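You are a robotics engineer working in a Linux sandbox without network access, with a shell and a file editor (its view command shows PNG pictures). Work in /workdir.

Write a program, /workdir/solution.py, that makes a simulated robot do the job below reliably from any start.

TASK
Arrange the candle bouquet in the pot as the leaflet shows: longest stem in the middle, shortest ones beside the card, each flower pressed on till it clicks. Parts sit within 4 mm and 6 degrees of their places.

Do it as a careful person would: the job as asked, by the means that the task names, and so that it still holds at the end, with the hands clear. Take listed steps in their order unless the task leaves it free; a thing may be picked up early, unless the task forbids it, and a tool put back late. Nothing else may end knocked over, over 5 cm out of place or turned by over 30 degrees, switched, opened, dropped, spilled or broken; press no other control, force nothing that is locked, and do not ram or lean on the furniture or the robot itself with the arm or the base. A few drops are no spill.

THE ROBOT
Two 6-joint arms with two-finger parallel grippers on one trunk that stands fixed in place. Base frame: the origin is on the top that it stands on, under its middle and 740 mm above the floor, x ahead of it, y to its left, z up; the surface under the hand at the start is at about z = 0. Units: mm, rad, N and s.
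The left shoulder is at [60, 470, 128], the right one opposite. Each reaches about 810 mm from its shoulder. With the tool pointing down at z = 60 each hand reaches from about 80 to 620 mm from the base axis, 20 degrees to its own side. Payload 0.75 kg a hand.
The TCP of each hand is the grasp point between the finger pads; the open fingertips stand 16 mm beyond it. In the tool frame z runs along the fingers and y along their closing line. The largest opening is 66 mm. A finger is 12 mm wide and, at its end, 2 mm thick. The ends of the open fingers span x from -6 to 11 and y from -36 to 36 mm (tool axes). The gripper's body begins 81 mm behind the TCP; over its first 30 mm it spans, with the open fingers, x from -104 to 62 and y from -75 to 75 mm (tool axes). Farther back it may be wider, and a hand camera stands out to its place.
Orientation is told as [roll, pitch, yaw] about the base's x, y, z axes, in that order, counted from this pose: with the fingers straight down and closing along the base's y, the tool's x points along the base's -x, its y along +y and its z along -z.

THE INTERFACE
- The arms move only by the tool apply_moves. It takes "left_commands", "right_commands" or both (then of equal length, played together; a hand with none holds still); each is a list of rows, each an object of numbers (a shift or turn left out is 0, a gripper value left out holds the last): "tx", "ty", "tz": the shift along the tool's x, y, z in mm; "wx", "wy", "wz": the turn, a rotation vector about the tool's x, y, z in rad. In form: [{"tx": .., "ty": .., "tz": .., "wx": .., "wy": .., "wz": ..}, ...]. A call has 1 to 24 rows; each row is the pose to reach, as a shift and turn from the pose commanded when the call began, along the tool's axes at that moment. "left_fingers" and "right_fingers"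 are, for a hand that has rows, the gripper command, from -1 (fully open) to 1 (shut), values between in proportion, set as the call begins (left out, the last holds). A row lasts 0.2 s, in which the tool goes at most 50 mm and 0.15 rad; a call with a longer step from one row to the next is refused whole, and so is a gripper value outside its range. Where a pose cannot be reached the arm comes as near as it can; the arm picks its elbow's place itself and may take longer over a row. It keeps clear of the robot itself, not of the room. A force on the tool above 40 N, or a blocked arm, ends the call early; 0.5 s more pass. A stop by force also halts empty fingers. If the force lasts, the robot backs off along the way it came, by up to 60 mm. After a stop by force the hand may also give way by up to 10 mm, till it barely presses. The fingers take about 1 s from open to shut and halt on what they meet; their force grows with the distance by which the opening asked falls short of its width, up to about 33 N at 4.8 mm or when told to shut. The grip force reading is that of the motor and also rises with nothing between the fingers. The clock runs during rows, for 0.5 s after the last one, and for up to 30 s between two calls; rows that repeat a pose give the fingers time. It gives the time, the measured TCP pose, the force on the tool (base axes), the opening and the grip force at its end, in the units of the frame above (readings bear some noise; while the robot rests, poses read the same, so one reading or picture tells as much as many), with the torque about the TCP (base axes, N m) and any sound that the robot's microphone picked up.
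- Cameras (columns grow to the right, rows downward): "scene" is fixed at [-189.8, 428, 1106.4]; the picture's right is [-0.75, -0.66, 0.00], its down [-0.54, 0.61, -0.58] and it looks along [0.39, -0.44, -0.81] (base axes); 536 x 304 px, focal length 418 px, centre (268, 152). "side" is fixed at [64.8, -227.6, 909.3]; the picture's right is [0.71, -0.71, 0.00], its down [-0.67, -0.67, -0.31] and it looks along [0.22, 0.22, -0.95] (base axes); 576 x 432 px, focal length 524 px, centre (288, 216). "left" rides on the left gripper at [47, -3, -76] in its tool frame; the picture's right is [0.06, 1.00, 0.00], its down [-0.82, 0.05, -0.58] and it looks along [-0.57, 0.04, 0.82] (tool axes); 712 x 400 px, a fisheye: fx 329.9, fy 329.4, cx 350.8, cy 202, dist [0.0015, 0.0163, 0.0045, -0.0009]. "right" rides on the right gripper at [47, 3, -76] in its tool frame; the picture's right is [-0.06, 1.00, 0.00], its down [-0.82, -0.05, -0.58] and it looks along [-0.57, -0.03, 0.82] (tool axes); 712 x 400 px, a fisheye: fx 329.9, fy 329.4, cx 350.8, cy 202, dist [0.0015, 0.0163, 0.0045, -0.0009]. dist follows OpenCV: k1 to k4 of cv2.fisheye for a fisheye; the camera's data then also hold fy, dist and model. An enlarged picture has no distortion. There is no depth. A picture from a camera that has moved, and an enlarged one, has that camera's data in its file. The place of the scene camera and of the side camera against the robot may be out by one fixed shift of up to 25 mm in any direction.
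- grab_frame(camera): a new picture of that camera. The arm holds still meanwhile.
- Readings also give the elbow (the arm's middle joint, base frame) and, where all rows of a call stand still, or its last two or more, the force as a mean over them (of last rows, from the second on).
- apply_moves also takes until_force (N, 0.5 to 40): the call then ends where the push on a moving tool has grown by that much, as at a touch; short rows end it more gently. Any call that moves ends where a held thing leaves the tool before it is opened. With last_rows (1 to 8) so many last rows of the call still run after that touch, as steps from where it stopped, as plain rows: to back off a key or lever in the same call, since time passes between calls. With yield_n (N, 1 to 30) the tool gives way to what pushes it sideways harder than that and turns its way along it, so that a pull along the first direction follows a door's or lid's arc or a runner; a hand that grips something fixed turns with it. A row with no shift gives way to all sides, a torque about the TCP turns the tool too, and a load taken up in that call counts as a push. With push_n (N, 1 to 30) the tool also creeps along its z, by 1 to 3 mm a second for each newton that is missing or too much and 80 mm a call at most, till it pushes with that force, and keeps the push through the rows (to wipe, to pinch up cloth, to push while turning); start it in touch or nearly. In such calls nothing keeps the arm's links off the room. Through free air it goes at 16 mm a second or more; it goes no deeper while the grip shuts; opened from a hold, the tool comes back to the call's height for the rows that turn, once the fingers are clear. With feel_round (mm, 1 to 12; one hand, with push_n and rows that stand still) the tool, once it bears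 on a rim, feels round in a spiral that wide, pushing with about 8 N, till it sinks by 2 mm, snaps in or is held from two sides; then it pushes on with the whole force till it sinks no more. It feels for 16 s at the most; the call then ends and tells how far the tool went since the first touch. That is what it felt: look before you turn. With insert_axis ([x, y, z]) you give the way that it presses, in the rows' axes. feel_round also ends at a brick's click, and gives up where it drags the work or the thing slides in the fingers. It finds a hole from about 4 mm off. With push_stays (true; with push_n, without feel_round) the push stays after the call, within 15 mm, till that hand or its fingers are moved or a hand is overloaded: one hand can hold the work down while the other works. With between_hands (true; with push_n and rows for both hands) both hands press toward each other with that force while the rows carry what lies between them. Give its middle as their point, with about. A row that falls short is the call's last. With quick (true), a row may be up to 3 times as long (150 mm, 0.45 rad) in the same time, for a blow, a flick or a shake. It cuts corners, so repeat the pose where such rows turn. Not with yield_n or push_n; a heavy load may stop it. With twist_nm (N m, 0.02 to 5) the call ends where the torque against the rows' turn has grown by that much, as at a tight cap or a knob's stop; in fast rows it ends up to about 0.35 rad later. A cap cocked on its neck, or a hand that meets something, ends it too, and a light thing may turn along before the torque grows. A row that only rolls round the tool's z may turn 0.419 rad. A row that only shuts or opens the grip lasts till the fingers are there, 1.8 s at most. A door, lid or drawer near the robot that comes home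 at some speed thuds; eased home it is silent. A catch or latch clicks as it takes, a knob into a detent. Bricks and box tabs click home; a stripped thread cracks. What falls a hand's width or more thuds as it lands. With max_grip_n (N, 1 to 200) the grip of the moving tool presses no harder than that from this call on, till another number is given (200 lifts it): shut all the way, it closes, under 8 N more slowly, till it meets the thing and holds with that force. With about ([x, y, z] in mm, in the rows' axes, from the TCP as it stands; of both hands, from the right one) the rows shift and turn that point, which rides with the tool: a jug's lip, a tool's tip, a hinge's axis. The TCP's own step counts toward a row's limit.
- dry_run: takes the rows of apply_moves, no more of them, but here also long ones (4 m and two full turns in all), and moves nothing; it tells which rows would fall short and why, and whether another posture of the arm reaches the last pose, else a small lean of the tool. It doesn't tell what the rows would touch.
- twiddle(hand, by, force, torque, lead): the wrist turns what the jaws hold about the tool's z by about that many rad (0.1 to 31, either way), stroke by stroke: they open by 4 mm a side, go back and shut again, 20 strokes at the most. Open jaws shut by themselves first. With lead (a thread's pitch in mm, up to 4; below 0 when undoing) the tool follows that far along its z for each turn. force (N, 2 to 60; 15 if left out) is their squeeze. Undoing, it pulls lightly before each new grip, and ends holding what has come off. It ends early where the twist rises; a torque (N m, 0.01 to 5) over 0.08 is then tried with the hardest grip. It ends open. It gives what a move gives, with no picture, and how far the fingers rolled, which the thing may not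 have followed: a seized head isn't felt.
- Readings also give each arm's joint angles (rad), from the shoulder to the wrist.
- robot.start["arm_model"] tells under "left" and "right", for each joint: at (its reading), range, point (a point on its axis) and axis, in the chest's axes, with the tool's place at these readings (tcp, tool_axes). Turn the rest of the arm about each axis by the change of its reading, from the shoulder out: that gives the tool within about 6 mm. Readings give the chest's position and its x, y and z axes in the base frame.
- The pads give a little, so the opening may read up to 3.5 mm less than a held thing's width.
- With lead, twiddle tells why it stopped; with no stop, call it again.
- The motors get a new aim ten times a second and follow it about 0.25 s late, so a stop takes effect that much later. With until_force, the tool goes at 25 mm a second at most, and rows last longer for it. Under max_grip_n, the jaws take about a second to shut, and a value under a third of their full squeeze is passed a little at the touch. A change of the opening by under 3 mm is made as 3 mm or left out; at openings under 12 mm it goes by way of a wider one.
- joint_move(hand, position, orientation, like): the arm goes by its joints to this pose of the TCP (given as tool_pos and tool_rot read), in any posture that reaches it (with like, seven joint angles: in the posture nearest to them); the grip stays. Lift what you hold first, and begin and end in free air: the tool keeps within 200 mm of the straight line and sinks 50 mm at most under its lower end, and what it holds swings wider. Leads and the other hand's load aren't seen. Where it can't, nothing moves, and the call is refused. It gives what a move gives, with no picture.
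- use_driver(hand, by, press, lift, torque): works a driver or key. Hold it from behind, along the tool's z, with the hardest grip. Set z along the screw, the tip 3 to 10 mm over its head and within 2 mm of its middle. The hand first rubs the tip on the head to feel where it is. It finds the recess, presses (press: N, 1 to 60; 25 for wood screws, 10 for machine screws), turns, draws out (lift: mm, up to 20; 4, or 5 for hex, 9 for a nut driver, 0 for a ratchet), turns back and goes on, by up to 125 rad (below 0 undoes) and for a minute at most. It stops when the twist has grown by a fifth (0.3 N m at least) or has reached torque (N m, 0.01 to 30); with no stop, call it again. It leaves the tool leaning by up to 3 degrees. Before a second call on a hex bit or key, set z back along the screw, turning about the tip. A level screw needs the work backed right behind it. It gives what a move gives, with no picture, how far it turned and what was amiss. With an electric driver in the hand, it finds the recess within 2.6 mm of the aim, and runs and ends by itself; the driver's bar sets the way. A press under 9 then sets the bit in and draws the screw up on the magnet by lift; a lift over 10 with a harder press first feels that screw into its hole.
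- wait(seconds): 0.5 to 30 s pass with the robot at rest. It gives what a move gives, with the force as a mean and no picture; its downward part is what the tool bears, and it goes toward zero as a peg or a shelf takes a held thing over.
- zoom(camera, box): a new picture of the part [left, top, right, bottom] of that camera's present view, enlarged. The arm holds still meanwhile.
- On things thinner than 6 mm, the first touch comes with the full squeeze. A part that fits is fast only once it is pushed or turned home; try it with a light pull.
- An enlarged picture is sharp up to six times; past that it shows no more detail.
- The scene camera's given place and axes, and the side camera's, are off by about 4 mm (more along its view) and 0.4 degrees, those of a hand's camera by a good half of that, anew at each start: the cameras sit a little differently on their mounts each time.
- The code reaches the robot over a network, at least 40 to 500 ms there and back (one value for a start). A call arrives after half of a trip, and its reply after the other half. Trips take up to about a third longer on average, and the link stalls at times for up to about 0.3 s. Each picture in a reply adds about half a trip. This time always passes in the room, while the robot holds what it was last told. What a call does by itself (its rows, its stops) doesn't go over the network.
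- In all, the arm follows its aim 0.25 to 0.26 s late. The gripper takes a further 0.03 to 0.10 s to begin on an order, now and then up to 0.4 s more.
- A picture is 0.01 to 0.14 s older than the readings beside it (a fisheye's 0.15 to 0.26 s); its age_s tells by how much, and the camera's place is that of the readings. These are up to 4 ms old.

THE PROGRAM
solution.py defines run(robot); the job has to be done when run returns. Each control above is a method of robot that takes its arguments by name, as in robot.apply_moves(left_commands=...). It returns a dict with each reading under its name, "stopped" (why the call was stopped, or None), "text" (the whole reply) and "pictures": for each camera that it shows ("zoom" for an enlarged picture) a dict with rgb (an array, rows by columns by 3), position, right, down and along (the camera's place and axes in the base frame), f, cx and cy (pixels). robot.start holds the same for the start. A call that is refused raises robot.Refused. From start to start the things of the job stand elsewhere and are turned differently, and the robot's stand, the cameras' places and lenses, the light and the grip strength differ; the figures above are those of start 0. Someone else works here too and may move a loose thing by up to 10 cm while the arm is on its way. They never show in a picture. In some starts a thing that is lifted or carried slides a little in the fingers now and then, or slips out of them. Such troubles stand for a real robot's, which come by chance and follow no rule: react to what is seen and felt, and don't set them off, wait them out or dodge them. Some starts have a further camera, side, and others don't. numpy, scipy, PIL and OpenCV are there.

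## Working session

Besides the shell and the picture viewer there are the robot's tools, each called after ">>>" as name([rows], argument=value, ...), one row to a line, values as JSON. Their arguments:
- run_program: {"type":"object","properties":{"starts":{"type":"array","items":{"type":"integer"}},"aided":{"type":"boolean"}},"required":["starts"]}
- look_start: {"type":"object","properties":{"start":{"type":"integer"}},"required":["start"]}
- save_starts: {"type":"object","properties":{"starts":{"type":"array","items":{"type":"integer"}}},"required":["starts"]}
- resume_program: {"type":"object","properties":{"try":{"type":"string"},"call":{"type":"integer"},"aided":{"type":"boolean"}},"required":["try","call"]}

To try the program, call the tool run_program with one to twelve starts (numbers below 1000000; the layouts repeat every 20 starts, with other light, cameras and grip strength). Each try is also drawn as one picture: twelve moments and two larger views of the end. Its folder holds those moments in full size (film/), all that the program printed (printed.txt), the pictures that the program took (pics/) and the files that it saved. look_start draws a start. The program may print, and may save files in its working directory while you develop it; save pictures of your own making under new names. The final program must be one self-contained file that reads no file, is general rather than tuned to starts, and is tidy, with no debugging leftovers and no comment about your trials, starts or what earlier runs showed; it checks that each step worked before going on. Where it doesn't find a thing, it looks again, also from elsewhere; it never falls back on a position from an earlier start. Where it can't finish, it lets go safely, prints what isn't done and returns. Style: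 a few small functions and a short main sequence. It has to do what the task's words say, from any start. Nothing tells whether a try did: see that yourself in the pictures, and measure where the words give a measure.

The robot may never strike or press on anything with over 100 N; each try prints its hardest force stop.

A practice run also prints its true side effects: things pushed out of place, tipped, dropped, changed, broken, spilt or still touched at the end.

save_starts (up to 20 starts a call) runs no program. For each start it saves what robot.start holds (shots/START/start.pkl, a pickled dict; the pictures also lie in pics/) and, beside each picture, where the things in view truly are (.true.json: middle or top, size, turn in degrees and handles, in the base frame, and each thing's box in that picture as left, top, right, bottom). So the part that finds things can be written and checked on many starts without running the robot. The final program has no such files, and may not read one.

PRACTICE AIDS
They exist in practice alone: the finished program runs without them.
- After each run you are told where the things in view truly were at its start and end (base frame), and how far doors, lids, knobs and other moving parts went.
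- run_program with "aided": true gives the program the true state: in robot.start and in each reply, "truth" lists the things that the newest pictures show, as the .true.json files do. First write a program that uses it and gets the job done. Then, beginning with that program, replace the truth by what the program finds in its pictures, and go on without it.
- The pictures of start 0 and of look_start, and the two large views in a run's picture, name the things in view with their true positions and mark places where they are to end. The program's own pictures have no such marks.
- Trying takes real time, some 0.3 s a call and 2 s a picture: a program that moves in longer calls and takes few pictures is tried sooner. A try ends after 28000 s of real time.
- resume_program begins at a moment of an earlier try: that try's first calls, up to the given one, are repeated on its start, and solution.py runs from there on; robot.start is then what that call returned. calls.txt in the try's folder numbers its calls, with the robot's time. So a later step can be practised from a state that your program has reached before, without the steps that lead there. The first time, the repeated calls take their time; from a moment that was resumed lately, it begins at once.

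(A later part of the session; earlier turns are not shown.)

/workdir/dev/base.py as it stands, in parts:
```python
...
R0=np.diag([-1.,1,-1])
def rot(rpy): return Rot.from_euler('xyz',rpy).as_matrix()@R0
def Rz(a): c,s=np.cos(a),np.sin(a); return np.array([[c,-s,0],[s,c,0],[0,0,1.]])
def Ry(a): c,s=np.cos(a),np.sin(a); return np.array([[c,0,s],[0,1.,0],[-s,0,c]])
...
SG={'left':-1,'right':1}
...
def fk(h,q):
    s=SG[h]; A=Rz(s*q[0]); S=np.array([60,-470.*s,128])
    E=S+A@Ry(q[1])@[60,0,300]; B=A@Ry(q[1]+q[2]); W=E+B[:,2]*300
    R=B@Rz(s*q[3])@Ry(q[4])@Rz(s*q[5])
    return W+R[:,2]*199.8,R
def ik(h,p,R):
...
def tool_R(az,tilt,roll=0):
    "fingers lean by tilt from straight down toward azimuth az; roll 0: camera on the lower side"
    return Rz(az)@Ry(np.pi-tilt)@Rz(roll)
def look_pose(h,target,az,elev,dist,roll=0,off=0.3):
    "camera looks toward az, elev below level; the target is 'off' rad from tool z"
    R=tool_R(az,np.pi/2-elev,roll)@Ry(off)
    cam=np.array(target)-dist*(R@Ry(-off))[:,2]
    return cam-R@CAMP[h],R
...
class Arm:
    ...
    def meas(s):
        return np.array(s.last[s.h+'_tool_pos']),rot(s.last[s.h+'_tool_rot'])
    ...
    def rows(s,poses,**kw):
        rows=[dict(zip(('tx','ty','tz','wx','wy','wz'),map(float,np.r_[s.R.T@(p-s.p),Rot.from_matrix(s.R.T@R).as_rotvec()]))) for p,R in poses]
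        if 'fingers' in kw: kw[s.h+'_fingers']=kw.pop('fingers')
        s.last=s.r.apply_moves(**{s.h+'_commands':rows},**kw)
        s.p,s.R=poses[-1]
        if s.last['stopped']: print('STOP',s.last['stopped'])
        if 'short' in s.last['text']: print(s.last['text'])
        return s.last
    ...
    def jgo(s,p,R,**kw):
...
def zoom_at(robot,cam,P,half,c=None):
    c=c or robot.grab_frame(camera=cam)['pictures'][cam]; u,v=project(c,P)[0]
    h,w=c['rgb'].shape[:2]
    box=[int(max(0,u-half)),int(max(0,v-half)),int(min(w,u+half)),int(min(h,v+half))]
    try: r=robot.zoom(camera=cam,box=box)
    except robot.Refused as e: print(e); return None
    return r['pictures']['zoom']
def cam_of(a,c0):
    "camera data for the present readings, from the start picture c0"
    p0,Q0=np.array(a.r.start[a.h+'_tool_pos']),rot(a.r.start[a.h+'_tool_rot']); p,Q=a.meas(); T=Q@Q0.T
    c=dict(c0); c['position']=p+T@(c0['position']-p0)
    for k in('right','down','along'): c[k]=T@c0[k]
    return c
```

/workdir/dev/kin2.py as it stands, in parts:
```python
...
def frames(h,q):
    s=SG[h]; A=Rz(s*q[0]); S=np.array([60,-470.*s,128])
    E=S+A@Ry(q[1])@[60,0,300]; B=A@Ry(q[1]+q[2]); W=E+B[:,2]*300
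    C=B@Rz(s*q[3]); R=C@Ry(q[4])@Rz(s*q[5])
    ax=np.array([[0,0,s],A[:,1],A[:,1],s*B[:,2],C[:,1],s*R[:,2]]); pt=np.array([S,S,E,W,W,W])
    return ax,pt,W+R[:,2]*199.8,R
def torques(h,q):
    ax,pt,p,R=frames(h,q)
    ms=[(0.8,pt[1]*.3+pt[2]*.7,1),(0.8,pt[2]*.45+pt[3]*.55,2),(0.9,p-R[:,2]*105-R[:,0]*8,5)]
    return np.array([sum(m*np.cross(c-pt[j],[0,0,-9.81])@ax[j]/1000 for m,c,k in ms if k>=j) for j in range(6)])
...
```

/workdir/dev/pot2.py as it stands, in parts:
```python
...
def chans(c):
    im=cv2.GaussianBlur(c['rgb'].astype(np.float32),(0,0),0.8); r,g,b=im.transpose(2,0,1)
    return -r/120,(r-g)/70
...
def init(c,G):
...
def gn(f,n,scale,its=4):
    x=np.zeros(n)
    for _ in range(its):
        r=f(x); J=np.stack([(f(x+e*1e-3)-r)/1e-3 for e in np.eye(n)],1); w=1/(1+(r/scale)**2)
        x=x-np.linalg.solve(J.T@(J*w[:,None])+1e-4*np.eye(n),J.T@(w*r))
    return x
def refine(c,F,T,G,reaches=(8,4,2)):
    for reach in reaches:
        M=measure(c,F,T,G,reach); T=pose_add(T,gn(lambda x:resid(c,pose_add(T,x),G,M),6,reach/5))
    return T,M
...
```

```bash
cd /workdir; cat runs/006_start3/pos.txt | cut -c1-120; Z=($(ls runs/006_start3/pics/*zoom.png)); python3 - "${Z[@]}" <<'E'
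import cv2,sys,numpy as np
Z=sys.argv[1:]
g=lambda f,r:(lambda im:im[::-1,::-1] if r else im)(cv2.resize((255*(cv2.imread(f)/255)**0.55).astype(np.uint8),(600,600),interpolation=cv2.INTER_AREA))
cv2.imwrite('/tmp/m.png',np.vstack([np.hstack([g(Z[3*i+j],j<2) for i in (0,1,2)]) for j in range(3)]))
E
```

```text
arrive [0. 0. 0.] at [ 1.5 -1.   3.9] [ 0.34 -0.22  0.  ] [-0.8, 0.1, 3.4]
step [1. 0. 0.] at [ 1.7 -1.3  2.4] [ 0.29 -0.19 -0.11] [-0.8, -1.0, 1.7]
step [2. 0. 0.] at [ 1.7 -1.   1. ] [ 0.19 -0.12 -0.11] [-2.0, -4.1, -1.1]
step [3. 0. 0.] at [ 2.6 -1.4  1. ] [ 0.19 -0.12  0.  ] [-3.7, -4.1, -1.7]
step [4. 0. 0.] at [ 2.7 -1.3  1.1] [ 0.19 -0.12  0.  ] [-3.6, -4.6, -1.6]
step [6. 0. 0.] at [ 3.8 -1.4  0.8] [ 0.1  -0.06  0.  ] [-4.9, -7.0, -2.6]
step [8. 0. 0.] at [ 5.4 -1.4  0.4] [-0.    0.   -0.11] [-5.1, -5.7, -2.2]
step [7. 0. 0.] at [ 5.5 -1.4  0.5] [ 0.1  -0.06 -0.11] [-2.5, -4.3, -1.7]
step [6. 0. 0.] at [ 5.6 -1.3  0.5] [ 0.1  -0.06 -0.11] [-3.3, -3.8, -1.4]
step [5. 0. 0.] at [ 4.8 -0.6  0.5] [ 0.15  0.02 -0.22] [0.3, -0.6, 0.3]
step [4. 0. 0.] at [ 4.7 -0.6  0.5] [ 0.15  0.02 -0.22] [2.3, 3.3, 2.4]
step [2. 0. 0.] at [ 3.  -0.8 -0.9] [ 0.    0.11 -0.22] [4.4, 4.0, 1.7]
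step [0. 0. 0.] at [ 1.7 -0.1 -1.1] [-0.09  0.17 -0.16] [4.0, 5.1, 2.1]
step [0. 1. 0.] at [ 0.1  0.7 -1.5] [-0.09  0.17 -0.22] [1.5, 2.4, 1.4]
step [0. 2. 0.] at [ 0.   0.7 -1.5] [-0.09  0.17 -0.22] [0.2, 0.0, 0.1]
step [0. 3. 0.] at [ 0.   0.8 -1.4] [-0.09  0.17 -0.22] [-2.3, -4.1, -2.3]
step [0. 4. 0.] at [-0.6  1.3 -1.3] [-0.09  0.17 -0.22] [-2.6, -4.9, -2.4]
step [0. 6. 0.] at [0.3 2.9 0.7] [ 0.15  0.02 -0.22] [-3.6, -6.8, -2.7]
step [0. 8. 0.] at [-0.7  4.9  1.1] [ 0.1  -0.06 -0.17] [-3.5, -7.7, -2.8]
step [0. 7. 0.] at [-0.7  5.   1.2] [ 0.1  -0.06 -0.17] [-3.2, -5.5, -1.5]
step [0. 6. 0.] at [-0.6  5.   1.2] [ 0.1  -0.06 -0.17] [-2.4, -3.1, -1.4]
step [0. 5. 0.] at [-0.6  5.   1.2] [ 0.1  -0.06 -0.17] [0.8, 0.6, 0.3]
step [0. 4. 0.] at [-0.6  5.   1.1] [ 0.05 -0.14 -0.06] [-0.3, 1.5, 2.0]
step [0. 2. 0.] at [-0.1  4.1  0.1] [-0.05 -0.08 -0.18] [1.8, 3.7, 2.2]
step [0. 0. 0.] at [ 0.7  3.1 -0.6] [-0.15 -0.02 -0.18] [2.2, 4.8, 1.9]
step [0. 0. 1.] at [ 0.6  2.8 -1.1] [-0.2   0.01 -0.18] [3.9, 6.1, 0.5]
step [0. 0. 2.] at [ 0.1  1.9 -2.9] [-0.36  0.18 -0.15] [4.5, 8.2, 0.3]
step [0. 0. 3.] at [ 0.   1.8 -2.9] [-0.36  0.18 -0.15] [4.3, 5.8, -0.9]
step [0. 0. 4.] at [-0.5  1.3 -3.3] [-0.53  0.23 -0.18] [0.2, 2.6, -2.3]
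step [0. 0. 6.] at [-1.1  0.1 -3.7] [-0.87  0.45 -0.18] [1.2, 2.0, -4.2]
step [0. 0. 8.] at [-1.5 -0.5 -3.4] [-0.99  0.58 -0.15] [0.2, 0.9, -5.6]
step [0. 0. 7.] at [-0.3 -0.9 -3.2] [-0.99  0.58 -0.15] [0.7, 2.9, -3.0]
step [0. 0. 6.] at [-0.2 -0.8 -2.8] [-0.92  0.59 -0.11] [0.9, 2.1, -2.1]
step [0. 0. 5.] at [-0.3 -0.7 -2.3] [-0.82  0.53 -0.11] [2.5, 4.1, 0.3]
step [0. 0. 4.] at [-0.1 -0.4 -1.9] [-0.72  0.47 -0.11] [1.9, 2.1, 0.6]
step [0. 0. 2.] at [ 0.   0.2 -1.3] [-0.48  0.31  0.  ] [1.8, 4.2, 0.7]
step [0. 0. 0.] at [ 0.3  0.7 -1.5] [-0.24  0.15  0.  ] [3.5, 6.2, 2.9]
plain [0. 0. 0.] at [-0.1 -0.1  3.4] [ 0.1  -0.06 -0.11] [1.8, 3.4, 3.0]
dither [0. 0. 0.] at [-0.2 -0.4 -2.3] [-0.29  0.07  0.16] [0.3, -1.0, -2.0]
plain [0. 0. 0.] at [ -0.5  -0.9 -10.2] [-1.04  0.61  0.2 ] [1.2, 1.0, -4.5]
dither [0. 0. 0.] at [ 0.8 -1.6 -2.1] [-0.33 -0.3   0.05] [-0.5, -2.4, -2.4]
plain [0. 0. 0.] at [ 0.8  1.6 -8. ] [-0.77  0.61  0.18] [6.5, 7.7, 1.8]
dither [0. 0. 0.] at [-0.9  0.  -2.8] [-0.52 -0.06  0.18] [2.9, 3.8, 0.2]
plain [0. 0. 0.] at [-4.  -2.5 -0.1] [ 0.1  -0.06  0.11] [-4.1, -5.0, -2.6]
dither [0. 0. 0.] at [-1.2 -1.1 -2.4] [-0.66  0.25  0.02] [0.7, 0.8, 0.4]
```

View /tmp/m.png

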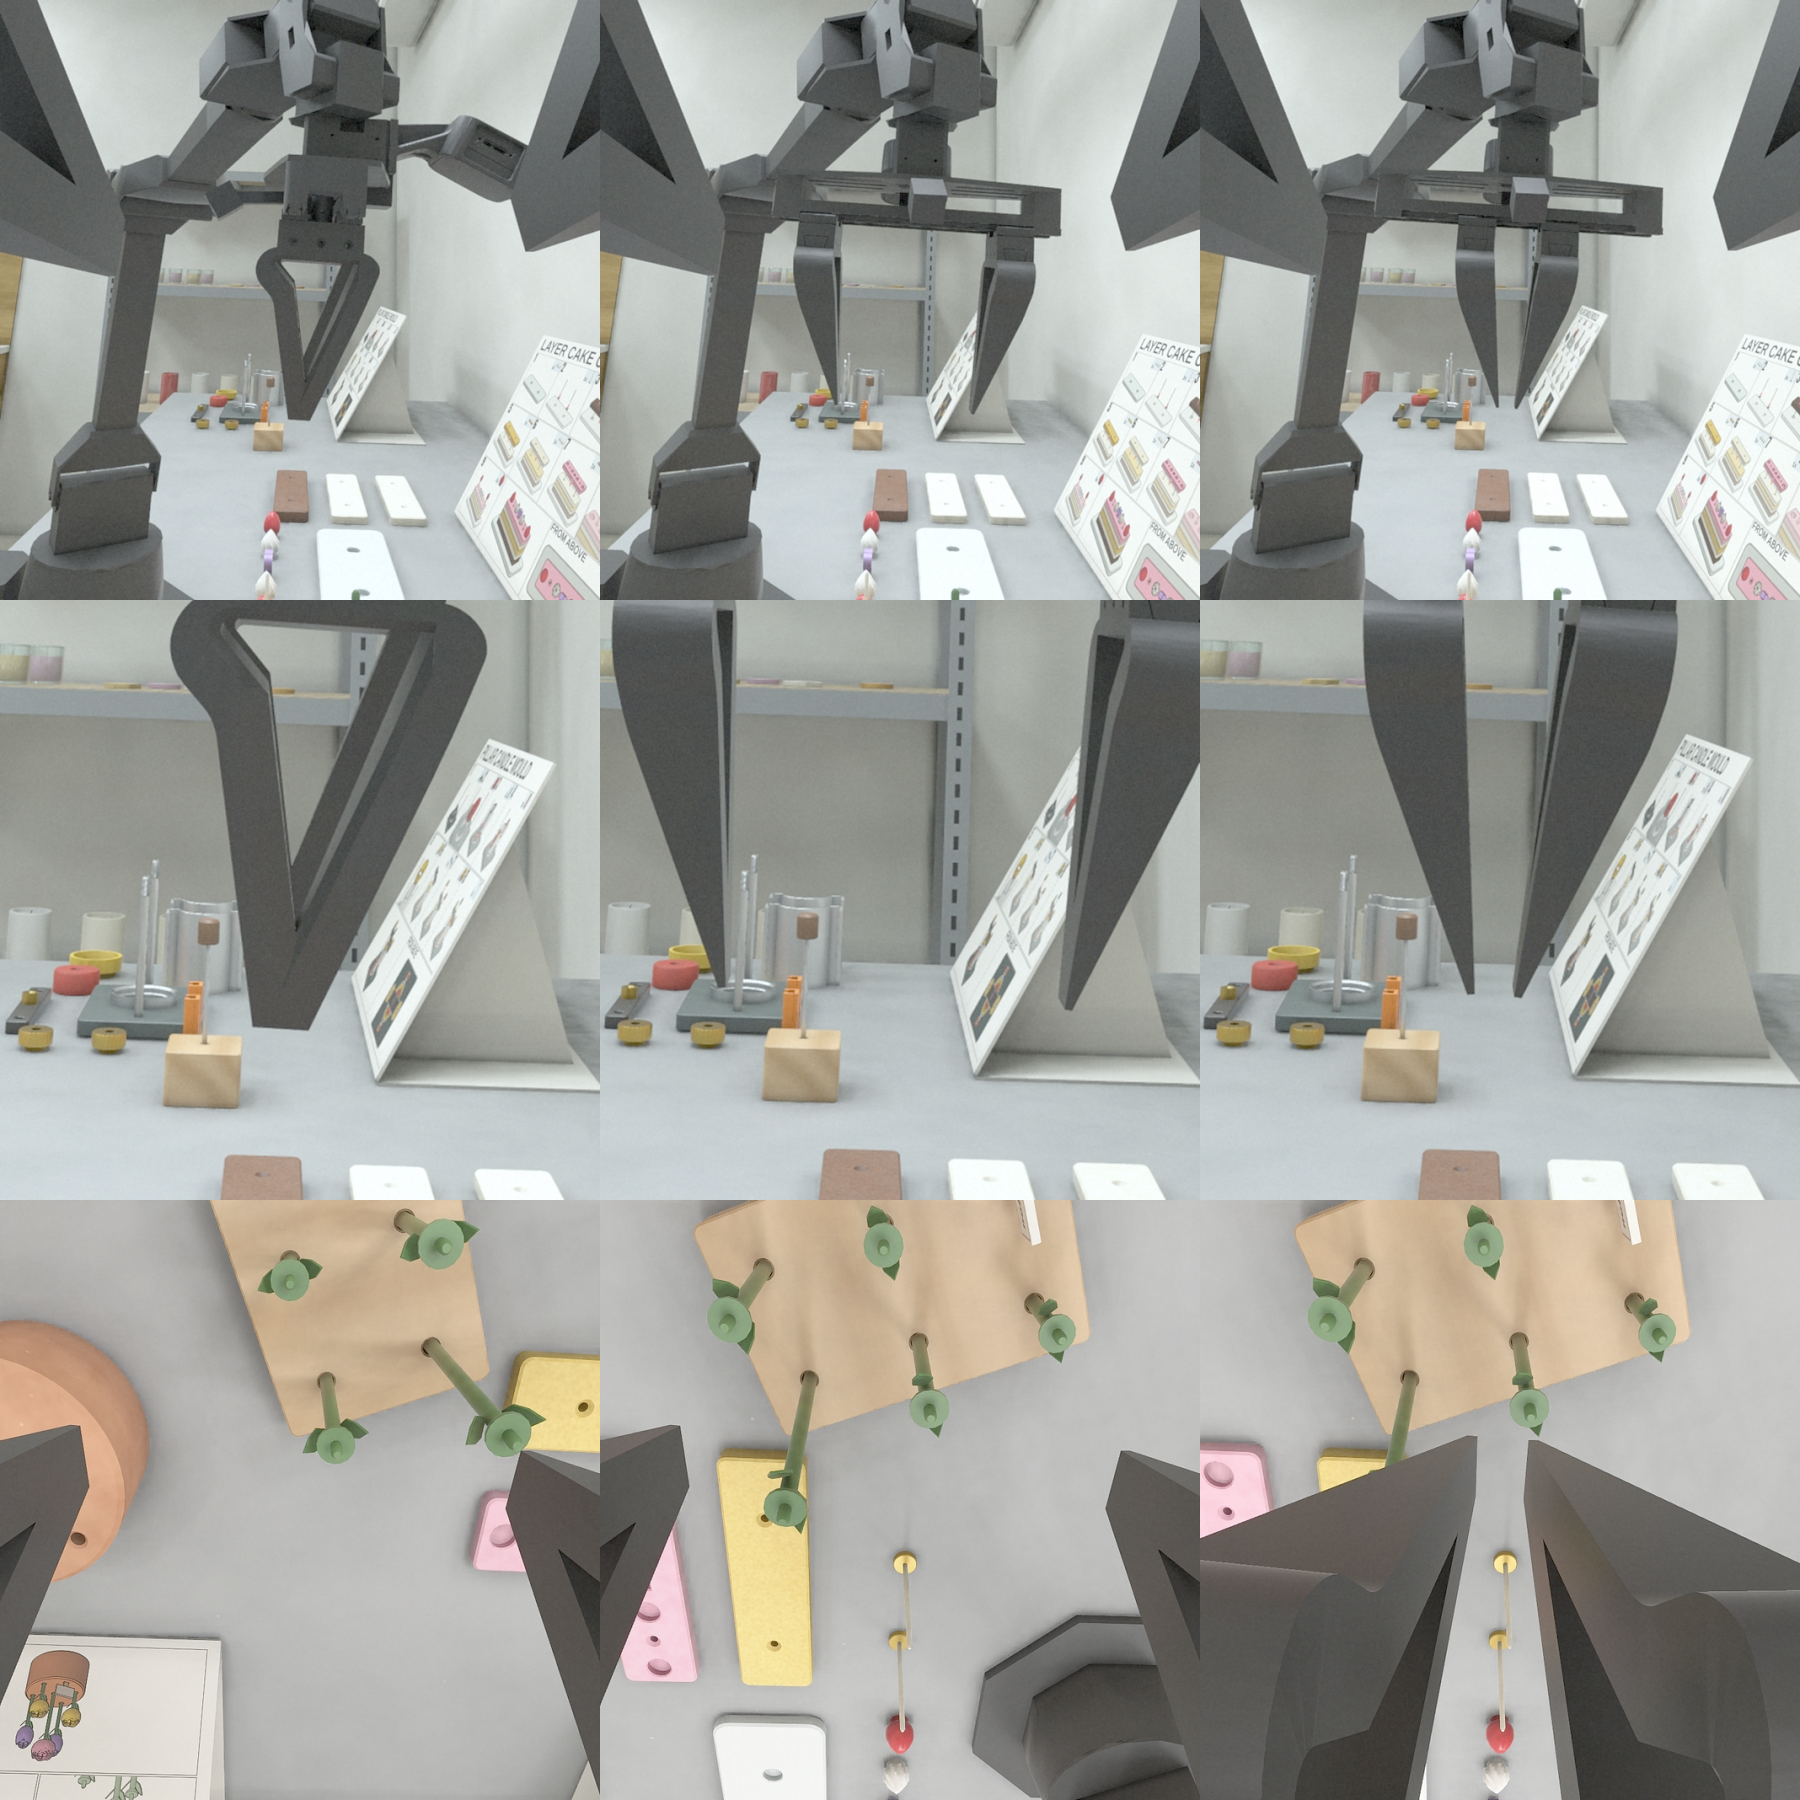

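```bash
cd /workdir; cat > dev/dyn.py <<'E'
from kin2 import *
for run in ('runs/005_start3','runs/005_start5'):
    O=pickle.load(open(run+'/poses.pkl','rb'))
    for h in SG:
        Q=[o for o in O if o['h']==h]; D=[];TQ=[];S=[];G=[]
        for i,o in enumerate(Q):
            if i==0: continue
            ax,pt,p,R=frames(h,o['q']); J=np.array([np.r_[np.cross(a,p-x)/1000,a] for a,x in zip(ax,pt)])
            TQ.append(J@np.r_[o['F'],o['T']]); qc=ik(h,*o['cmd']); qm=ik(h,*o['meas']); D.append(qm-qc); S.append(np.sign(qc-Q[i-1]['q'])*(abs(qc-Q[i-1]['q'])>0.05)); G.append(torques(h,o['q']))
        D,TQ,S,G=map(np.array,(D,TQ,S,G)); print(run,h)
        for j in range(6):
            k=S[:,j]!=0
            A=np.c_[np.ones(k.sum()),S[k,j]]; x=np.linalg.lstsq(A,D[k,j],rcond=None)[0]; r=D[k,j]-A@x
            B=np.c_[D[:,j],np.ones(len(D))]; y=np.linalg.lstsq(B,TQ[:,j],rcond=None)[0]
            A2=np.c_[A,G[k,j],G[k,j]*S[k,j]]; x2=np.linalg.lstsq(A2,D[k,j],rcond=None)[0]
            print('  j',j,'sag,fric mrad',x*1000,'res',(r.std()*1000).round(2),' K,off',y,'res',(TQ[:,j]-B@y).std().round(3),'grav',G[:,j].mean().round(2),x2*1000,((D[k,j]-A2@x2).std()*1000).round(2))
E
python3 dev/dyn.py
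```

```text
runs/005_start3 left
  j 0 sag,fric mrad [0.18 0.18] res 2.18  K,off [-7.12 -0.21] res 0.646 grav 0.0 [0.18 0.18 0.   0.  ] 2.18
  j 1 sag,fric mrad [ 6.42 -9.51] res 6.68  K,off [-53.75   0.87] res 0.742 grav 7.69 [ -6.48 -42.39   1.29   4.12] 6.08
  j 2 sag,fric mrad [-1.69 -4.5 ] res 7.5  K,off [253.65   0.46] res 2.062 grav 4.09 [ 12.22 144.19  -2.46 -36.5 ] 5.72
  j 3 sag,fric mrad [-2.57 -2.47] res 2.33  K,off [11.61  0.11] res 0.237 grav 0.0 [-1.65 -3.33 -2.93  3.27] 2.29
  j 4 sag,fric mrad [ 2.73 -2.16] res 5.58  K,off [-218.8     0.89] res 1.933 grav 0.21 [  8.6    5.66 -39.39 -47.33] 5.03
  j 5 sag,fric mrad [ 2.3  -3.47] res 3.06  K,off [0.2 0. ] res 0.034 grav 0.0 [  2.3   -3.52  28.32 -10.23] 3.05
runs/005_start3 right
  j 0 sag,fric mrad [ 0.52 -1.06] res 3.28  K,off [ 7.87 -0.  ] res 0.375 grav 0.0 [ 0.52 -1.06  0.    0.  ] 3.28
  j 1 sag,fric mrad [  4.43 -10.55] res 5.37  K,off [-29.25   0.74] res 0.849 grav 7.12 [-33.72 -20.09   5.23   0.72] 3.73
  j 2 sag,fric mrad [-1.93 -4.43] res 9.15  K,off [124.07   0.21] res 2.354 grav 4.1 [-125.73   82.86   30.86  -22.22] 6.58
  j 3 sag,fric mrad [-1.9  -2.46] res 4.1  K,off [ 9.67 -0.03] res 0.168 grav -0.04 [ -2.33  -4.26 -14.72   1.07] 2.82
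  j 4 sag,fric mrad [ 1.46 -3.12] res 5.68  K,off [-109.      0.19] res 1.715 grav 0.21 [  6.93   1.21 -33.83 -29.93] 4.74
  j 5 sag,fric mrad [-0.14 -3.61] res 5.05  K,off [0.54 0.01] res 0.02 grav -0.0 [  -0.25   -3.43 -100.03   31.28] 5.0
runs/005_start5 left
  j 0 sag,fric mrad [ 0.21 -0.43] res 2.23  K,off [ 2.08 -0.11] res 0.591 grav 0.0 [ 0.21 -0.43  0.    0.  ] 2.23
  j 1 sag,fric mrad [  7.93 -10.53] res 7.05  K,off [-34.28   0.75] res 0.974 grav 7.47 [-61.38 -48.82   8.77   4.04] 4.25
  j 2 sag,fric mrad [-4.24 -3.83] res 12.67  K,off [92.93  0.38] res 2.526 grav 4.0 [-223.78   96.11   56.    -26.85] 7.23
  j 3 sag,fric mrad [-1.1  -3.42] res 3.55  K,off [1.39 0.01] res 0.188 grav 0.04 [-1.38 -3.94 -3.57 -2.7 ] 3.43
  j 4 sag,fric mrad [ 4.53 -1.28] res 5.73  K,off [-126.6     0.74] res 1.953 grav 0.16 [  17.16   13.59 -136.75 -146.86] 4.15
  j 5 sag,fric mrad [ 1.92 -3.71] res 3.9  K,off [-0.67  0.01] res 0.031 grav 0.0 [  2.03  -3.47 -91.24  25.27] 3.82
runs/005_start5 right
  j 0 sag,fric mrad [0.35 0.66] res 2.67  K,off [4.24 0.22] res 0.665 grav 0.0 [0.35 0.66 0.   0.  ] 2.67
  j 1 sag,fric mrad [  2.94 -12.07] res 5.74  K,off [-24.89   0.69] res 0.727 grav 8.01 [-55.2  -48.     6.97   4.02] 4.84
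  j 2 sag,fric mrad [ 4.91 -5.47] res 4.69  K,off [278.36  -1.79] res 1.624 grav 4.15 [-21.6   16.03   6.53  -5.34] 4.54
  j 3 sag,fric mrad [-1.38 -1.67] res 4.76  K,off [-4.63 -0.01] res 0.214 grav 0.02 [ -1.55  -5.48 -18.12  -0.76] 2.75
  j 4 sag,fric mrad [-0.92 -2.66] res 3.25  K,off [-260.34   -0.68] res 1.784 grav 0.25 [-1.5  -3.84  3.05  5.11] 3.24
  j 5 sag,fric mrad [ 0.4  -2.53] res 4.48  K,off [-0.57  0.01] res 0.029 grav -0.0 [ -0.03  -2.1  -78.42  76.85] 4.27
```

```bash
cd /workdir; cat dev/base.py > solution.py; cat >> solution.py <<'E'
def run(robot):
    A={h:Arm(robot,h) for h in SG}; L,R=A['left'],A['right']; log=[]
    L.jgo([230,330,320],rot([0,0,0]))
    for k,(P,Q) in enumerate((look_pose('right',[355,-20,75],1.0,1.0,230,0,0.3),([250,-200,90],tool_R(0.9,0.1)))):
        P=np.array(P,float); R.jgo(P,Q)
        R.last=robot.joint_move(hand='right',position=P.tolist(),orientation=Rot.from_matrix(Q@R0).as_euler('xyz').tolist())
        if k==0: print(R.last['text'][-300:])
        q=ik('right',P,Q)
        for i,d in enumerate([0,0]+list(range(3,31,3))+[30,30]+list(range(27,-31,-3))+list(range(-27,1,3))+[0,0,0]):
            R.rows([fk('right',q+d/1000)])
            z=zoom_at(robot,'right',[355,-20,75],115,cam_of(R,robot.start['pictures']['right'])) if k==0 else None
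            log.append(dict(k=k,d=d,q0=q,q=R.q(),meas=R.meas(),F=R.last['right_force'],T=R.last['right_ft_torque'],z=z,t=R.last['time_s']))
    pickle.dump(log,open('log.pkl','wb'))
E
```

```text
(no output)
```

>>> run_program(starts=[3])

```text
start 3: the program ran to its end; ended at 91 s after 146 calls; force stops 0; side effects: none; picture: runs/007_start3/film.png
truly, at the start (base frame, mm): terracotta pot middle [355.0, -20.0, 38.0], turned -87.0 degrees; long flower stem middle [288.0, 196.0, 86.0], turned -69.0 degrees; medium flower stem middle [309.0, 142.0, 67.0], turned -69.0 degrees; medium flower stem middle [233.0, 172.0, 67.0], turned -69.0 degrees; short flower stem middle [253.0, 120.0, 48.0], turned -69.0 degrees; short flower stem middle [177.0, 150.0, 48.0], turned -69.0 degrees; greeting pick middle [197.0, 98.0, 38.0], turned -69.0 degrees; pink peony candle middle [359.0, -159.0, 20.0], turned -134.0 degrees; purple tulip candle middle [227.0, -81.0, 17.0], turned 168.0 degrees; purple tulip candle middle [261.0, -229.0, 17.0], turned 69.0 degrees; yellow rose candle middle [157.0, -96.0, 19.0], turned -111.0 degrees; yellow rose candle middle [71.0, -99.0, 19.0], turned -24.0 degrees; stem block middle [243.0, 146.0, 14.0], turned -69.0 degrees; leaflet middle [602.0, -126.0, 133.0], turned -90.0 degrees; brass-footed wick middle [230.0, 325.0, 45.0], turned -90.0 degrees; yellow wax layer middle [320.0, 340.0, 8.0], turned -90.0 degrees
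truly, at the end (base frame, mm): terracotta pot middle [355.0, -20.0, 38.0], turned -87.0 degrees; long flower stem middle [288.0, 196.0, 86.0], turned -69.0 degrees; medium flower stem middle [309.0, 142.0, 67.0], turned -69.0 degrees; medium flower stem middle [233.0, 172.0, 67.0], turned -69.0 degrees; short flower stem middle [253.0, 120.0, 48.0], turned -69.0 degrees; short flower stem middle [177.0, 150.0, 48.0], turned -69.0 degrees; greeting pick middle [197.0, 98.0, 38.0], turned -69.0 degrees; pink peony candle middle [359.0, -159.0, 20.0], turned -134.0 degrees; purple tulip candle middle [227.0, -81.0, 17.0], turned 168.0 degrees; purple tulip candle middle [246.0, -154.0, 17.0], turned -77.0 degrees; yellow rose candle middle [157.0, -96.0, 19.0], turned -111.0 degrees; yellow rose candle middle [71.0, -99.0, 19.0], turned -24.0 degrees; brass-footed wick middle [230.0, 325.0, 45.0], turned -90.0 degrees; brass-footed wick middle [230.0, 395.0, 45.0], turned -90.0 degrees; yellow wax layer middle [320.0, 340.0, 8.0], turned -90.0 degrees; wax strawberry middle [225.0, 485.0, 16.0], turned -90.0 degrees
 5.1, 3.6]
right_ft_torque: [-0.29, 0.07, -0.02]
right_finger_gap: 66.0
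right_gripper_force: 0.2
right_joint angles: [0.981, 0.246, 0.0, 1.363, 0.002, 1.286, -0.019]
right_elbow: [133.0, -360.8, 403.9]
chest position: [0.2, -0.1, 128.1]
chest axes: [[1.0, 0.0, 0.0], [0.0, 1.0, 0.0], [0.0, 0.0, 1.0]]
```

```bash
cd /workdir; cat > dev/dyn2.py <<'E'
from kin2 import *
G=dict(c=4,a1=38.,b1=-20,a2=34.,b2=32.,s=-46.,r=3.78,d=1.83,sw=5.3,st=2.3,sd=1.3,rim=3.3,Rb=61.87,zb=72.6)
np.set_printoptions(precision=1)
log=pickle.load(open('runs/007_start3/log.pkl','rb')); ref=None
for i,l in enumerate(log):
    s=''
    if l['z'] is not None:
        c=l['z']; T=init(c,G); T,M=refine(c,chans(c),T,G,(8,4,2,2)); A=T[1].T; tp=A@(l['meas'][0]-T[0]); tR=A@l['meas'][1]
        if ref is None: ref=T
        qt=ik('right',ref[1]@tp+ref[0],ref[1]@tR); s=f"true-read {(qt-l['q'])*1000} tcp {ref[1]@tp+ref[0]-l['meas'][0]}"
    if l['k']==0 and i%2==0 or i%3==0: print(l['d'],(l['q']-l['q0'])*1000-l['d'],np.array(l['F']),s)
print(torques('right',log[0]['q']),torques('right',log[-1]['q']))
E
python3 dev/dyn2.py
```

```text
0 [ 0.  18.6 -1.5 -3.3  6.1  0.8] [3.9 5.4 3.1] true-read [ 0.3 -2.3  3.   0.7 -1.1  0.1] tcp [ 0. -0.  0.]
3 [-3.  15.6  0.5 -1.3  3.1 -2.2] [3.3 4.9 3.2] true-read [-0.  -2.8  3.3  2.1 -1.9 -1.9] tcp [-0.   0.1  0.3]
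6 [-3.  12.6 -0.5  0.7  1.1 -2.2] [ 0.5 -0.5  1.5] true-read [-0.4 -2.   1.8 -0.7 -0.9 -0.1] tcp [ 0.5 -0.   0.2]
9 [-2.   9.6  7.5 -2.3 -1.9  0.8] [3.2 4.4 2.4] true-read [-3.  -1.7 -3.3  2.2  1.5 -3.3] tcp [ 1.3 -0.4  1. ]
15 [ 1.   5.6 11.5 -4.3 -1.9  2.8] [-1.8 -4.9 -0.6] true-read [ 0.1 -5.3  3.7  0.9 -5.2  1.6] tcp [-0.4  0.1  0.4]
21 [-2.   2.6 10.5 -3.3 -4.9  0.8] [-1.8 -3.3 -0.2] true-read [ 2.5 -3.9  2.5  2.7 -2.2 -1.9] tcp [-1.2  0.7  1.1]
24 [-5.   3.6  7.5 -1.3 -2.9 -2.2] [-0.9 -0.6  0.8] true-read [ 1.9 -6.7  6.   4.4 -7.4 -1.5] tcp [-1.1  0.7  0.8]
27 [-1.   2.6  6.5 -4.3 -5.9  1.8] [-0.4  0.2  1.8] true-read [ 0.1 -4.7  0.9  5.4 -2.1 -0.4] tcp [-0.5  0.4  1.2]
30 [-2.   7.6  3.5 -0.3  0.1 -1.2] [-0.7 -1.7 -0.5] true-read [ 1.3 -4.2  2.4  6.1 -3.4 -1.7] tcp [-1.6  1.1  0.8]
27 [ 1.  10.6  6.5  2.7  3.1  1.8] [-4.5 -6.7 -2.1] true-read [ 1.9 -3.3  1.7  5.3 -1.6 -0.7] tcp [-1.8  1.   0.8]
24 [-1.  13.6  7.5  5.7  6.1  0.8] [-3.9 -6.5 -2.7] true-read [ 2.9 -4.1  4.5  4.9 -2.3 -0.3] tcp [-1.9  1.   0.6]
21 [ 2.  16.6  5.5  1.7  9.1  3.8] [-2.9 -4.7 -2.1] true-read [ 2.3 -3.6  5.2  3.3 -3.4  0.2] tcp [-1.8  0.7  0.3]
15 [ 4.  22.6  6.5  7.7  3.1  1.8] [3.9 6.4 1.6] true-read [ 2.3 -4.4  5.1  2.9 -5.8  0.1] tcp [-1.8  0.9  0.5]
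9 [ 1.  28.6  8.5  4.7  5.1 -1.2] [ 0.3  0.1 -2.9] true-read [ 2.3 -4.7  9.2  3.7 -5.2 -0.4] tcp [-1.5  0.4  0. ]
6 [ 4.  30.6 11.5 -1.3  3.1 -0.2] [ 1.8  6.1 -1.3] true-read [ 1.2 -3.6  6.7  6.3 -1.1  0.2] tcp [-1.6  0.3 -0.2]
3 [ 4.  31.6 13.5  1.7  6.1  0.8] [ 2.4  3.8 -2.3] true-read [ 1.5 -3.3  4.6  3.1 -1.3 -2.1] tcp [-1.4  0.3 -0.2]
-3 [ 3.  28.6 12.5 -0.3  3.1 -1.2] [ 1.9  2.3 -1.6] true-read [-0.7 -3.1  5.5  4.9 -2.4 -2. ] tcp [-1.2 -0.  -0.5]
-9 [ 2.  32.6 14.5  5.7  2.1 -4.2] [ 0.6  1.6 -2.7] true-read [ 0.9 -2.1  7.9 -1.  -2.9  0.2] tcp [-0.9 -0.5 -1.2]
-12 [ 1.  35.6 10.5  4.7  5.1 -1.2] [ 0.8  1.6 -3.9] true-read [ 2.1 -3.6 10.1  5.  -5.1  1.3] tcp [-1.7 -0.2 -1.5]
-15 [ 3.  30.6 11.5  4.7  3.1 -3.2] [-0.2  1.7 -3.8] true-read [-1.6 -3.7  6.7 -0.5 -1.6 -1.2] tcp [-0.2 -0.8 -0.6]
-21 [ 2.  34.6 10.5  1.7  7.1 -4.2] [ 0.8  1.3 -4.2] true-read [-2.4 -3.6  8.6  1.6 -2.4 -1.8] tcp [ 0.2 -1.3 -1.4]
-27 [ 4.  35.6  6.5 -1.3  6.1  2.8] [ 1.1  2.6 -3.4] true-read [-1.8 -2.8  8.3 -1.6 -2.2  1.3] tcp [ 0.7 -1.4 -1.8]
-30 [ 4.  36.6  9.5  1.7  9.1  0.8] [ 1.5  2.6 -2.2] true-read [-1.5 -2.4  6.5 -1.4 -2.6  0. ] tcp [ 0.2 -1.  -1.2]
-27 [ 1.  29.6  6.5 -1.3 -0.9 -2.2] [ 4.   5.5 -0.2] true-read [-3.2 -2.8  6.4 -3.1 -2.6  0.1] tcp [ 1.  -1.5 -1. ]
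-21 [-4.  23.6  0.5 -0.3  2.1 -4.2] [-2.2 -4.6 -3.6] true-read [-1.1 -2.7  5.9 -2.2 -2.1  1.7] tcp [ 1.1 -1.3 -1.1]
-15 [-3.  17.6 -0.5 -0.3 -1.9 -3.2] [1.6 3.1 1.7] true-read [-2.9 -1.7  1.7 -0.3 -1.7 -0.8] tcp [ 1.7 -0.7 -0. ]
-12 [ 0.  13.6  1.5 -3.3 -2.9 -1.2] [2.5 1.9 1.7] true-read [-2.2 -1.4  2.9 -2.6 -1.7  1.2] tcp [ 1.4 -1.2 -0.4]
-9 [-3.  11.6 -1.5  0.7  2.1 -2.2] [-2.7 -3.4 -0.3] true-read [-1.6 -1.3  3.6 -2.7 -2.9 -1.4] tcp [ 1.1 -0.8 -0.1]
-3 [-2.   5.6  8.5 -0.3 -4.9 -1.2] [2.3 2.4 3. ] true-read [-1.1 -1.2 -0.1 -1.2 -0.4  0. ] tcp [ 0.7 -0.1  0.7]
0 [-5.   8.6  5.5  1.7 -2.9 -4.2] [-2.2 -4.  -1.2] true-read [ 0.8 -4.2  6.9 -1.1 -3.2  2. ] tcp [-0.2 -0.4 -0.4]
0 [-5.   8.6  5.5  1.7 -0.9 -4.2] [-2.4 -4.1 -1.1] true-read [ 0.8 -4.2  7.2 -1.  -5.5  1.9] tcp [-0.2 -0.4 -0.3]
0 [-5.   9.6  5.5  1.7 -0.9 -4.2] [-2.2 -2.5 -0.6] true-read [ 0.9 -4.1  5.6 -0.8 -3.1  1.9] tcp [-0.1 -0.4 -0.3]
0 [-3.3 21.1  2.2  0.4 -2.1 -6.1] [ 3.6  5.2 -0.9] 
9 [-1.3 10.1  0.2 -1.6 -2.1 -2.1] [3.  3.1 1.5] 
18 [-3.3  5.1 -1.8 -3.6  2.9 -1.1] [-0.1 -0.5  1.1] 
27 [-4.3  4.1 -0.8  1.4 -1.1 -5.1] [ 0.1 -0.3  1. ] 
30 [-0.3  1.1  5.2 -1.6 -2.1  0.9] [0.4 1.2 1. ] 
21 [-1.3 14.1 11.2 -1.6  1.9  4.9] [ 0.6  0.4 -1.1] 
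12 [ 3.7 21.1 13.2  5.4  5.9  1.9] [ 0.1  0.3 -4.3] 
3 [ 2.7 25.1 11.2  4.4  5.9 -3.1] [ 0.6  1.8 -4.1] 
-6 [ 4.7 25.1 10.2  6.4  7.9  3.9] [-0.1  0.3 -3.3] 
-15 [ 1.7 24.1 15.2  5.4  4.9  0.9] [ 1.   0.9 -3.8] 
-24 [-0.3 26.1  8.2  5.4  2.9  0.9] [ 0.8  1.  -4.8] 
-27 [-2.3 20.1  6.2  1.4 -1.1 -5.1] [ 0.9  1.1 -2. ] 
-18 [-2.3 11.1 -0.8  1.4 -5.1 -5.1] [1.1 2.  1.7] 
-9 [-3.3  7.1  2.2 -2.6 -1.1 -4.1] [ 0.1 -1.8  1.5] 
0 [-1.3  5.1  2.2 -4.6 -3.1 -2.1] [0.7 2.3 1.5] 
0 [-1.3  7.1  4.2 -4.6 -3.1 -2.1] [0.6 1.2 1.5] 
[ 0.   7.1  4.2 -0.   0.3 -0. ] [ 0.   4.7  3.6  0.   0.1 -0. ]
```

```bash
cd /workdir; df -h . | tail -1; cat > dev/kin3.py <<'E'
from kin2 import *
def rv(v): return cv2.Rodrigues(np.asarray(v,float))[0]
def fkc(h,q,P,mv):
    s=SG[h]; tq=torques(h,q); q=q+np.radians(P['off']+np.r_[0,P['grav']*tq[1:5],0]+P['move']*mv)
    A=rv(np.radians(np.r_[P['tilt'],0]))@Rz(s*q[0]); S=np.array([60,-470.*s,128])+P['base']
    E=S+A@Ry(q[1])@[60,0,300+P['len'][0]]; B=A@Ry(q[1]+q[2])@rv(np.radians([P['tw'][0],0,0])); W=E+B[:,2]*(300+P['len'][1])
    R=B@Rz(s*q[3])@rv(np.radians([P['tw'][1],0,0]))@Ry(q[4])@rv(np.radians([P['tw'][2],0,0]))@Rz(s*q[5])
    return W+R[:,2]*199.8,R
SIG=dict(off=[1,1,1,3,3,3],grav=[.2,.3,2,2],move=[.3]*6,tilt=[.5,.5],base=[5,5,5],len=[3,3],tw=[.5]*3,ct=[2,2,2],cr=[.3,.3,.3])
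def unpack(x,use):
    P={};i=0
    for k,v in SIG.items():
        if k in use: P[k]=x[i:i+len(v)]*v; i+=len(v)
        else: P[k]=np.zeros(len(v))
    return P
def err(o,P,pot):
    q=ik(o['h'],*o['meas']); p,R=fkc(o['h'],q,P,np.sign(o['q']-o['qp'])); p0,R0_=o['meas']
    cp=p+R@(R0_.T@(o['np_']-p0)+P['ct']); cR=R@rv(np.radians(P['cr']))@R0_.T@o['nR']
    A=cR@o['cR'].T   # seen pot pose in model world
    return np.r_[cp+A@(pot-o['cp'])-pot,np.degrees(Rot.from_matrix(A).as_rotvec())]
if __name__=='__main__':
  for run,pot in(('runs/005_start3',[355,-20,75]),('runs/005_start5',[385,36,75])):
    O=pickle.load(open(run+'/poses.pkl','rb'))
    for i,o in enumerate(O): o['qp']=O[i-1]['q']
    for h in SG:
        Q=[o for o in O if o['h']==h]
        for use in (['off','ct','cr'],['off','ct','cr','base'],['off','ct','cr','len'],['off','ct','cr','base','grav'],['off','ct','cr','base','move'],['off','ct','cr','base','grav','move'],list(SIG)):
            n=sum(len(SIG[k]) for k in use)
            f=lambda x:np.r_[np.concatenate([(err(o,unpack(x,use),np.array(pot))+np.r_[x[-3:-1]*.3,0,0,0,x[-1]*.3])/[.7,.7,.7,.2,.2,.2] for o in Q]),x]
            x=gn(f,n+3,3,4); P=unpack(x,use); r=np.array([err(o,P,np.array(pot)) for o in Q])
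            print(run[-6:],h,use[3:],r.std(0),'cost',(f(x)**2).sum().round())
            if len(use)>5 : print('      ',' '.join(f'{k}{P[k]}' for k in use))
E
python3 dev/kin3.py
```

```text
/dev/vda        252G  1.9G   80G   3% /
start3 left [] [0.79 0.56 0.71 0.26 0.18 0.23] cost 177.0
start3 left ['base'] [0.79 0.56 0.71 0.26 0.18 0.22] cost 173.0
start3 left ['len'] [0.8  0.55 0.71 0.26 0.18 0.23] cost 176.0
start3 left ['base', 'grav'] [0.76 0.53 0.73 0.23 0.18 0.21] cost 159.0
start3 left ['base', 'move'] [0.65 0.52 0.67 0.23 0.15 0.16] cost 129.0
start3 left ['base', 'grav', 'move'] [0.63 0.51 0.66 0.23 0.16 0.15] cost 124.0
       off[-0.62  0.04  0.02  1.58  0.71 -0.33] ct[ 0.58  0.14 -0.59] cr[ 0.01 -0.05 -0.  ] base[3.89 2.7  0.45] grav[-0.01  0.03  0.21  0.6 ] move[-0.01  0.02 -0.03 -0.13 -0.06 -0.16]
start3 left ['tilt', 'base', 'len', 'tw', 'ct', 'cr'] [0.62 0.49 0.49 0.21 0.15 0.16] cost 106.0
       off[-0.56  0.36  0.09  1.56  0.74 -0.2 ] grav[-0.04  0.    0.26  0.41] move[ 0.    0.02 -0.   -0.12 -0.04 -0.14] tilt[ 0.14 -0.31] base[5.93 3.01 0.08] len[ 0.67 -1.09] tw[ 0.08 -0.15  0.21] ct[ 0.79  0.16 -0.63] cr[ 0.08 -0.05 -0.  ]
start3 right [] [0.91 0.79 0.86 0.25 0.32 0.4 ] cost 358.0
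start3 right ['base'] [0.83 0.69 0.9  0.25 0.32 0.4 ] cost 327.0
start3 right ['len'] [0.86 0.61 0.83 0.25 0.32 0.4 ] cost 328.0
start3 right ['base', 'grav'] [0.81 0.64 0.8  0.21 0.26 0.4 ] cost 286.0
start3 right ['base', 'move'] [0.73 0.66 0.78 0.2  0.25 0.27] cost 209.0
start3 right ['base', 'grav', 'move'] [0.69 0.64 0.71 0.18 0.22 0.27] cost 192.0
       off[ 1.26  0.36 -0.16 -3.92 -2.76 -1.78] ct[-0.11  1.46  2.94] cr[-0.07 -0.33 -0.04] base[-8.93  1.86  1.83] grav[-0.04  0.01  0.56  0.58] move[-0.04  0.02 -0.03 -0.17 -0.04 -0.31]
start3 right ['tilt', 'base', 'len', 'tw', 'ct', 'cr'] [0.68 0.6  0.68 0.19 0.2  0.27] cost 181.0
       off[ 1.31  0.53 -0.39 -3.81 -2.79 -1.69] grav[-0.06  0.06  0.74  0.62] move[-0.03  0.02 -0.01 -0.16 -0.02 -0.3 ] tilt[-0.02  0.  ] base[-7.    5.38  2.47] len[-2.01 -2.98] tw[ 0.11 -0.21  0.16] ct[0.22 1.26 0.93] cr[-0.12 -0.39 -0.04]
start5 left [] [0.82 0.62 0.75 0.2  0.17 0.24] cost 296.0
start5 left ['base'] [0.61 0.6  0.63 0.2  0.14 0.23] cost 137.0
start5 left ['len'] [0.7  0.59 0.64 0.19 0.15 0.24] cost 157.0
start5 left ['base', 'grav'] [0.56 0.56 0.61 0.17 0.12 0.21] cost 114.0
start5 left ['base', 'move'] [0.61 0.56 0.54 0.18 0.12 0.17] cost 107.0
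start5 left ['base', 'grav', 'move'] [0.53 0.54 0.5  0.16 0.12 0.16] cost 91.0
       off[-1.01  0.13 -0.47  2.32 -1.13  1.92] ct[2.58 0.59 0.52] cr[-0.03  0.14 -0.03] base[-7.48  0.9  -0.19] grav[-0.01  0.02  0.6   0.57] move[ 0.02  0.05  0.02 -0.03 -0.   -0.13]
start5 left ['tilt', 'base', 'len', 'tw', 'ct', 'cr'] [0.49 0.52 0.49 0.15 0.11 0.14] cost 80.0
       off[-0.96  0.25 -0.55  2.13 -1.16  1.89] grav[-0.    0.06  0.78  0.67] move[ 0.02  0.05  0.02 -0.04  0.   -0.12] tilt[-0.19 -0.22] base[-5.17 -0.05  0.15] len[-1.39 -1.11] tw[ 0.07 -0.22  0.26] ct[ 2.64  0.44 -0.41] cr[-0.06  0.13 -0.03]
start5 right [] [0.98 0.86 2.74 0.39 0.29 0.61] cost 900.0
start5 right ['base'] [0.98 0.83 2.82 0.4  0.29 0.6 ] cost 917.0
start5 right ['len'] [0.97 0.8  2.77 0.4  0.29 0.61] cost 903.0
start5 right ['base', 'grav'] [0.95 0.76 2.67 0.36 0.23 0.61] cost 840.0
start5 right ['base', 'move'] [0.94 0.69 2.63 0.31 0.24 0.42] cost 668.0
start5 right ['base', 'grav', 'move'] [0.91 0.61 2.57 0.28 0.2  0.41] cost 623.0
       off[ 1.08  0.71 -0.41 -2.45 -1.02  0.4 ] ct[-2.75 -0.17  2.55] cr[-0.19 -0.23  0.01] base[-1.69 -0.81  3.02] grav[-0.04 -0.01  0.72  1.14] move[-0.1  -0.06 -0.17 -0.22 -0.17 -0.52]
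start5 right ['tilt', 'base', 'len', 'tw', 'ct', 'cr'] [0.88 0.55 2.56 0.28 0.19 0.42] cost 613.0
       off[ 1.02  0.28 -0.4  -2.15 -1.05  0.29] grav[-0.01  0.02  0.75  1.08] move[-0.1  -0.06 -0.15 -0.22 -0.16 -0.51] tilt[-0.02  0.15] base[-0.02  3.13  4.18] len[-3.38 -1.55] tw[-0.06 -0.04  0.37] ct[-2.43 -0.26  0.3 ] cr[-0.17 -0.25  0.01]
```

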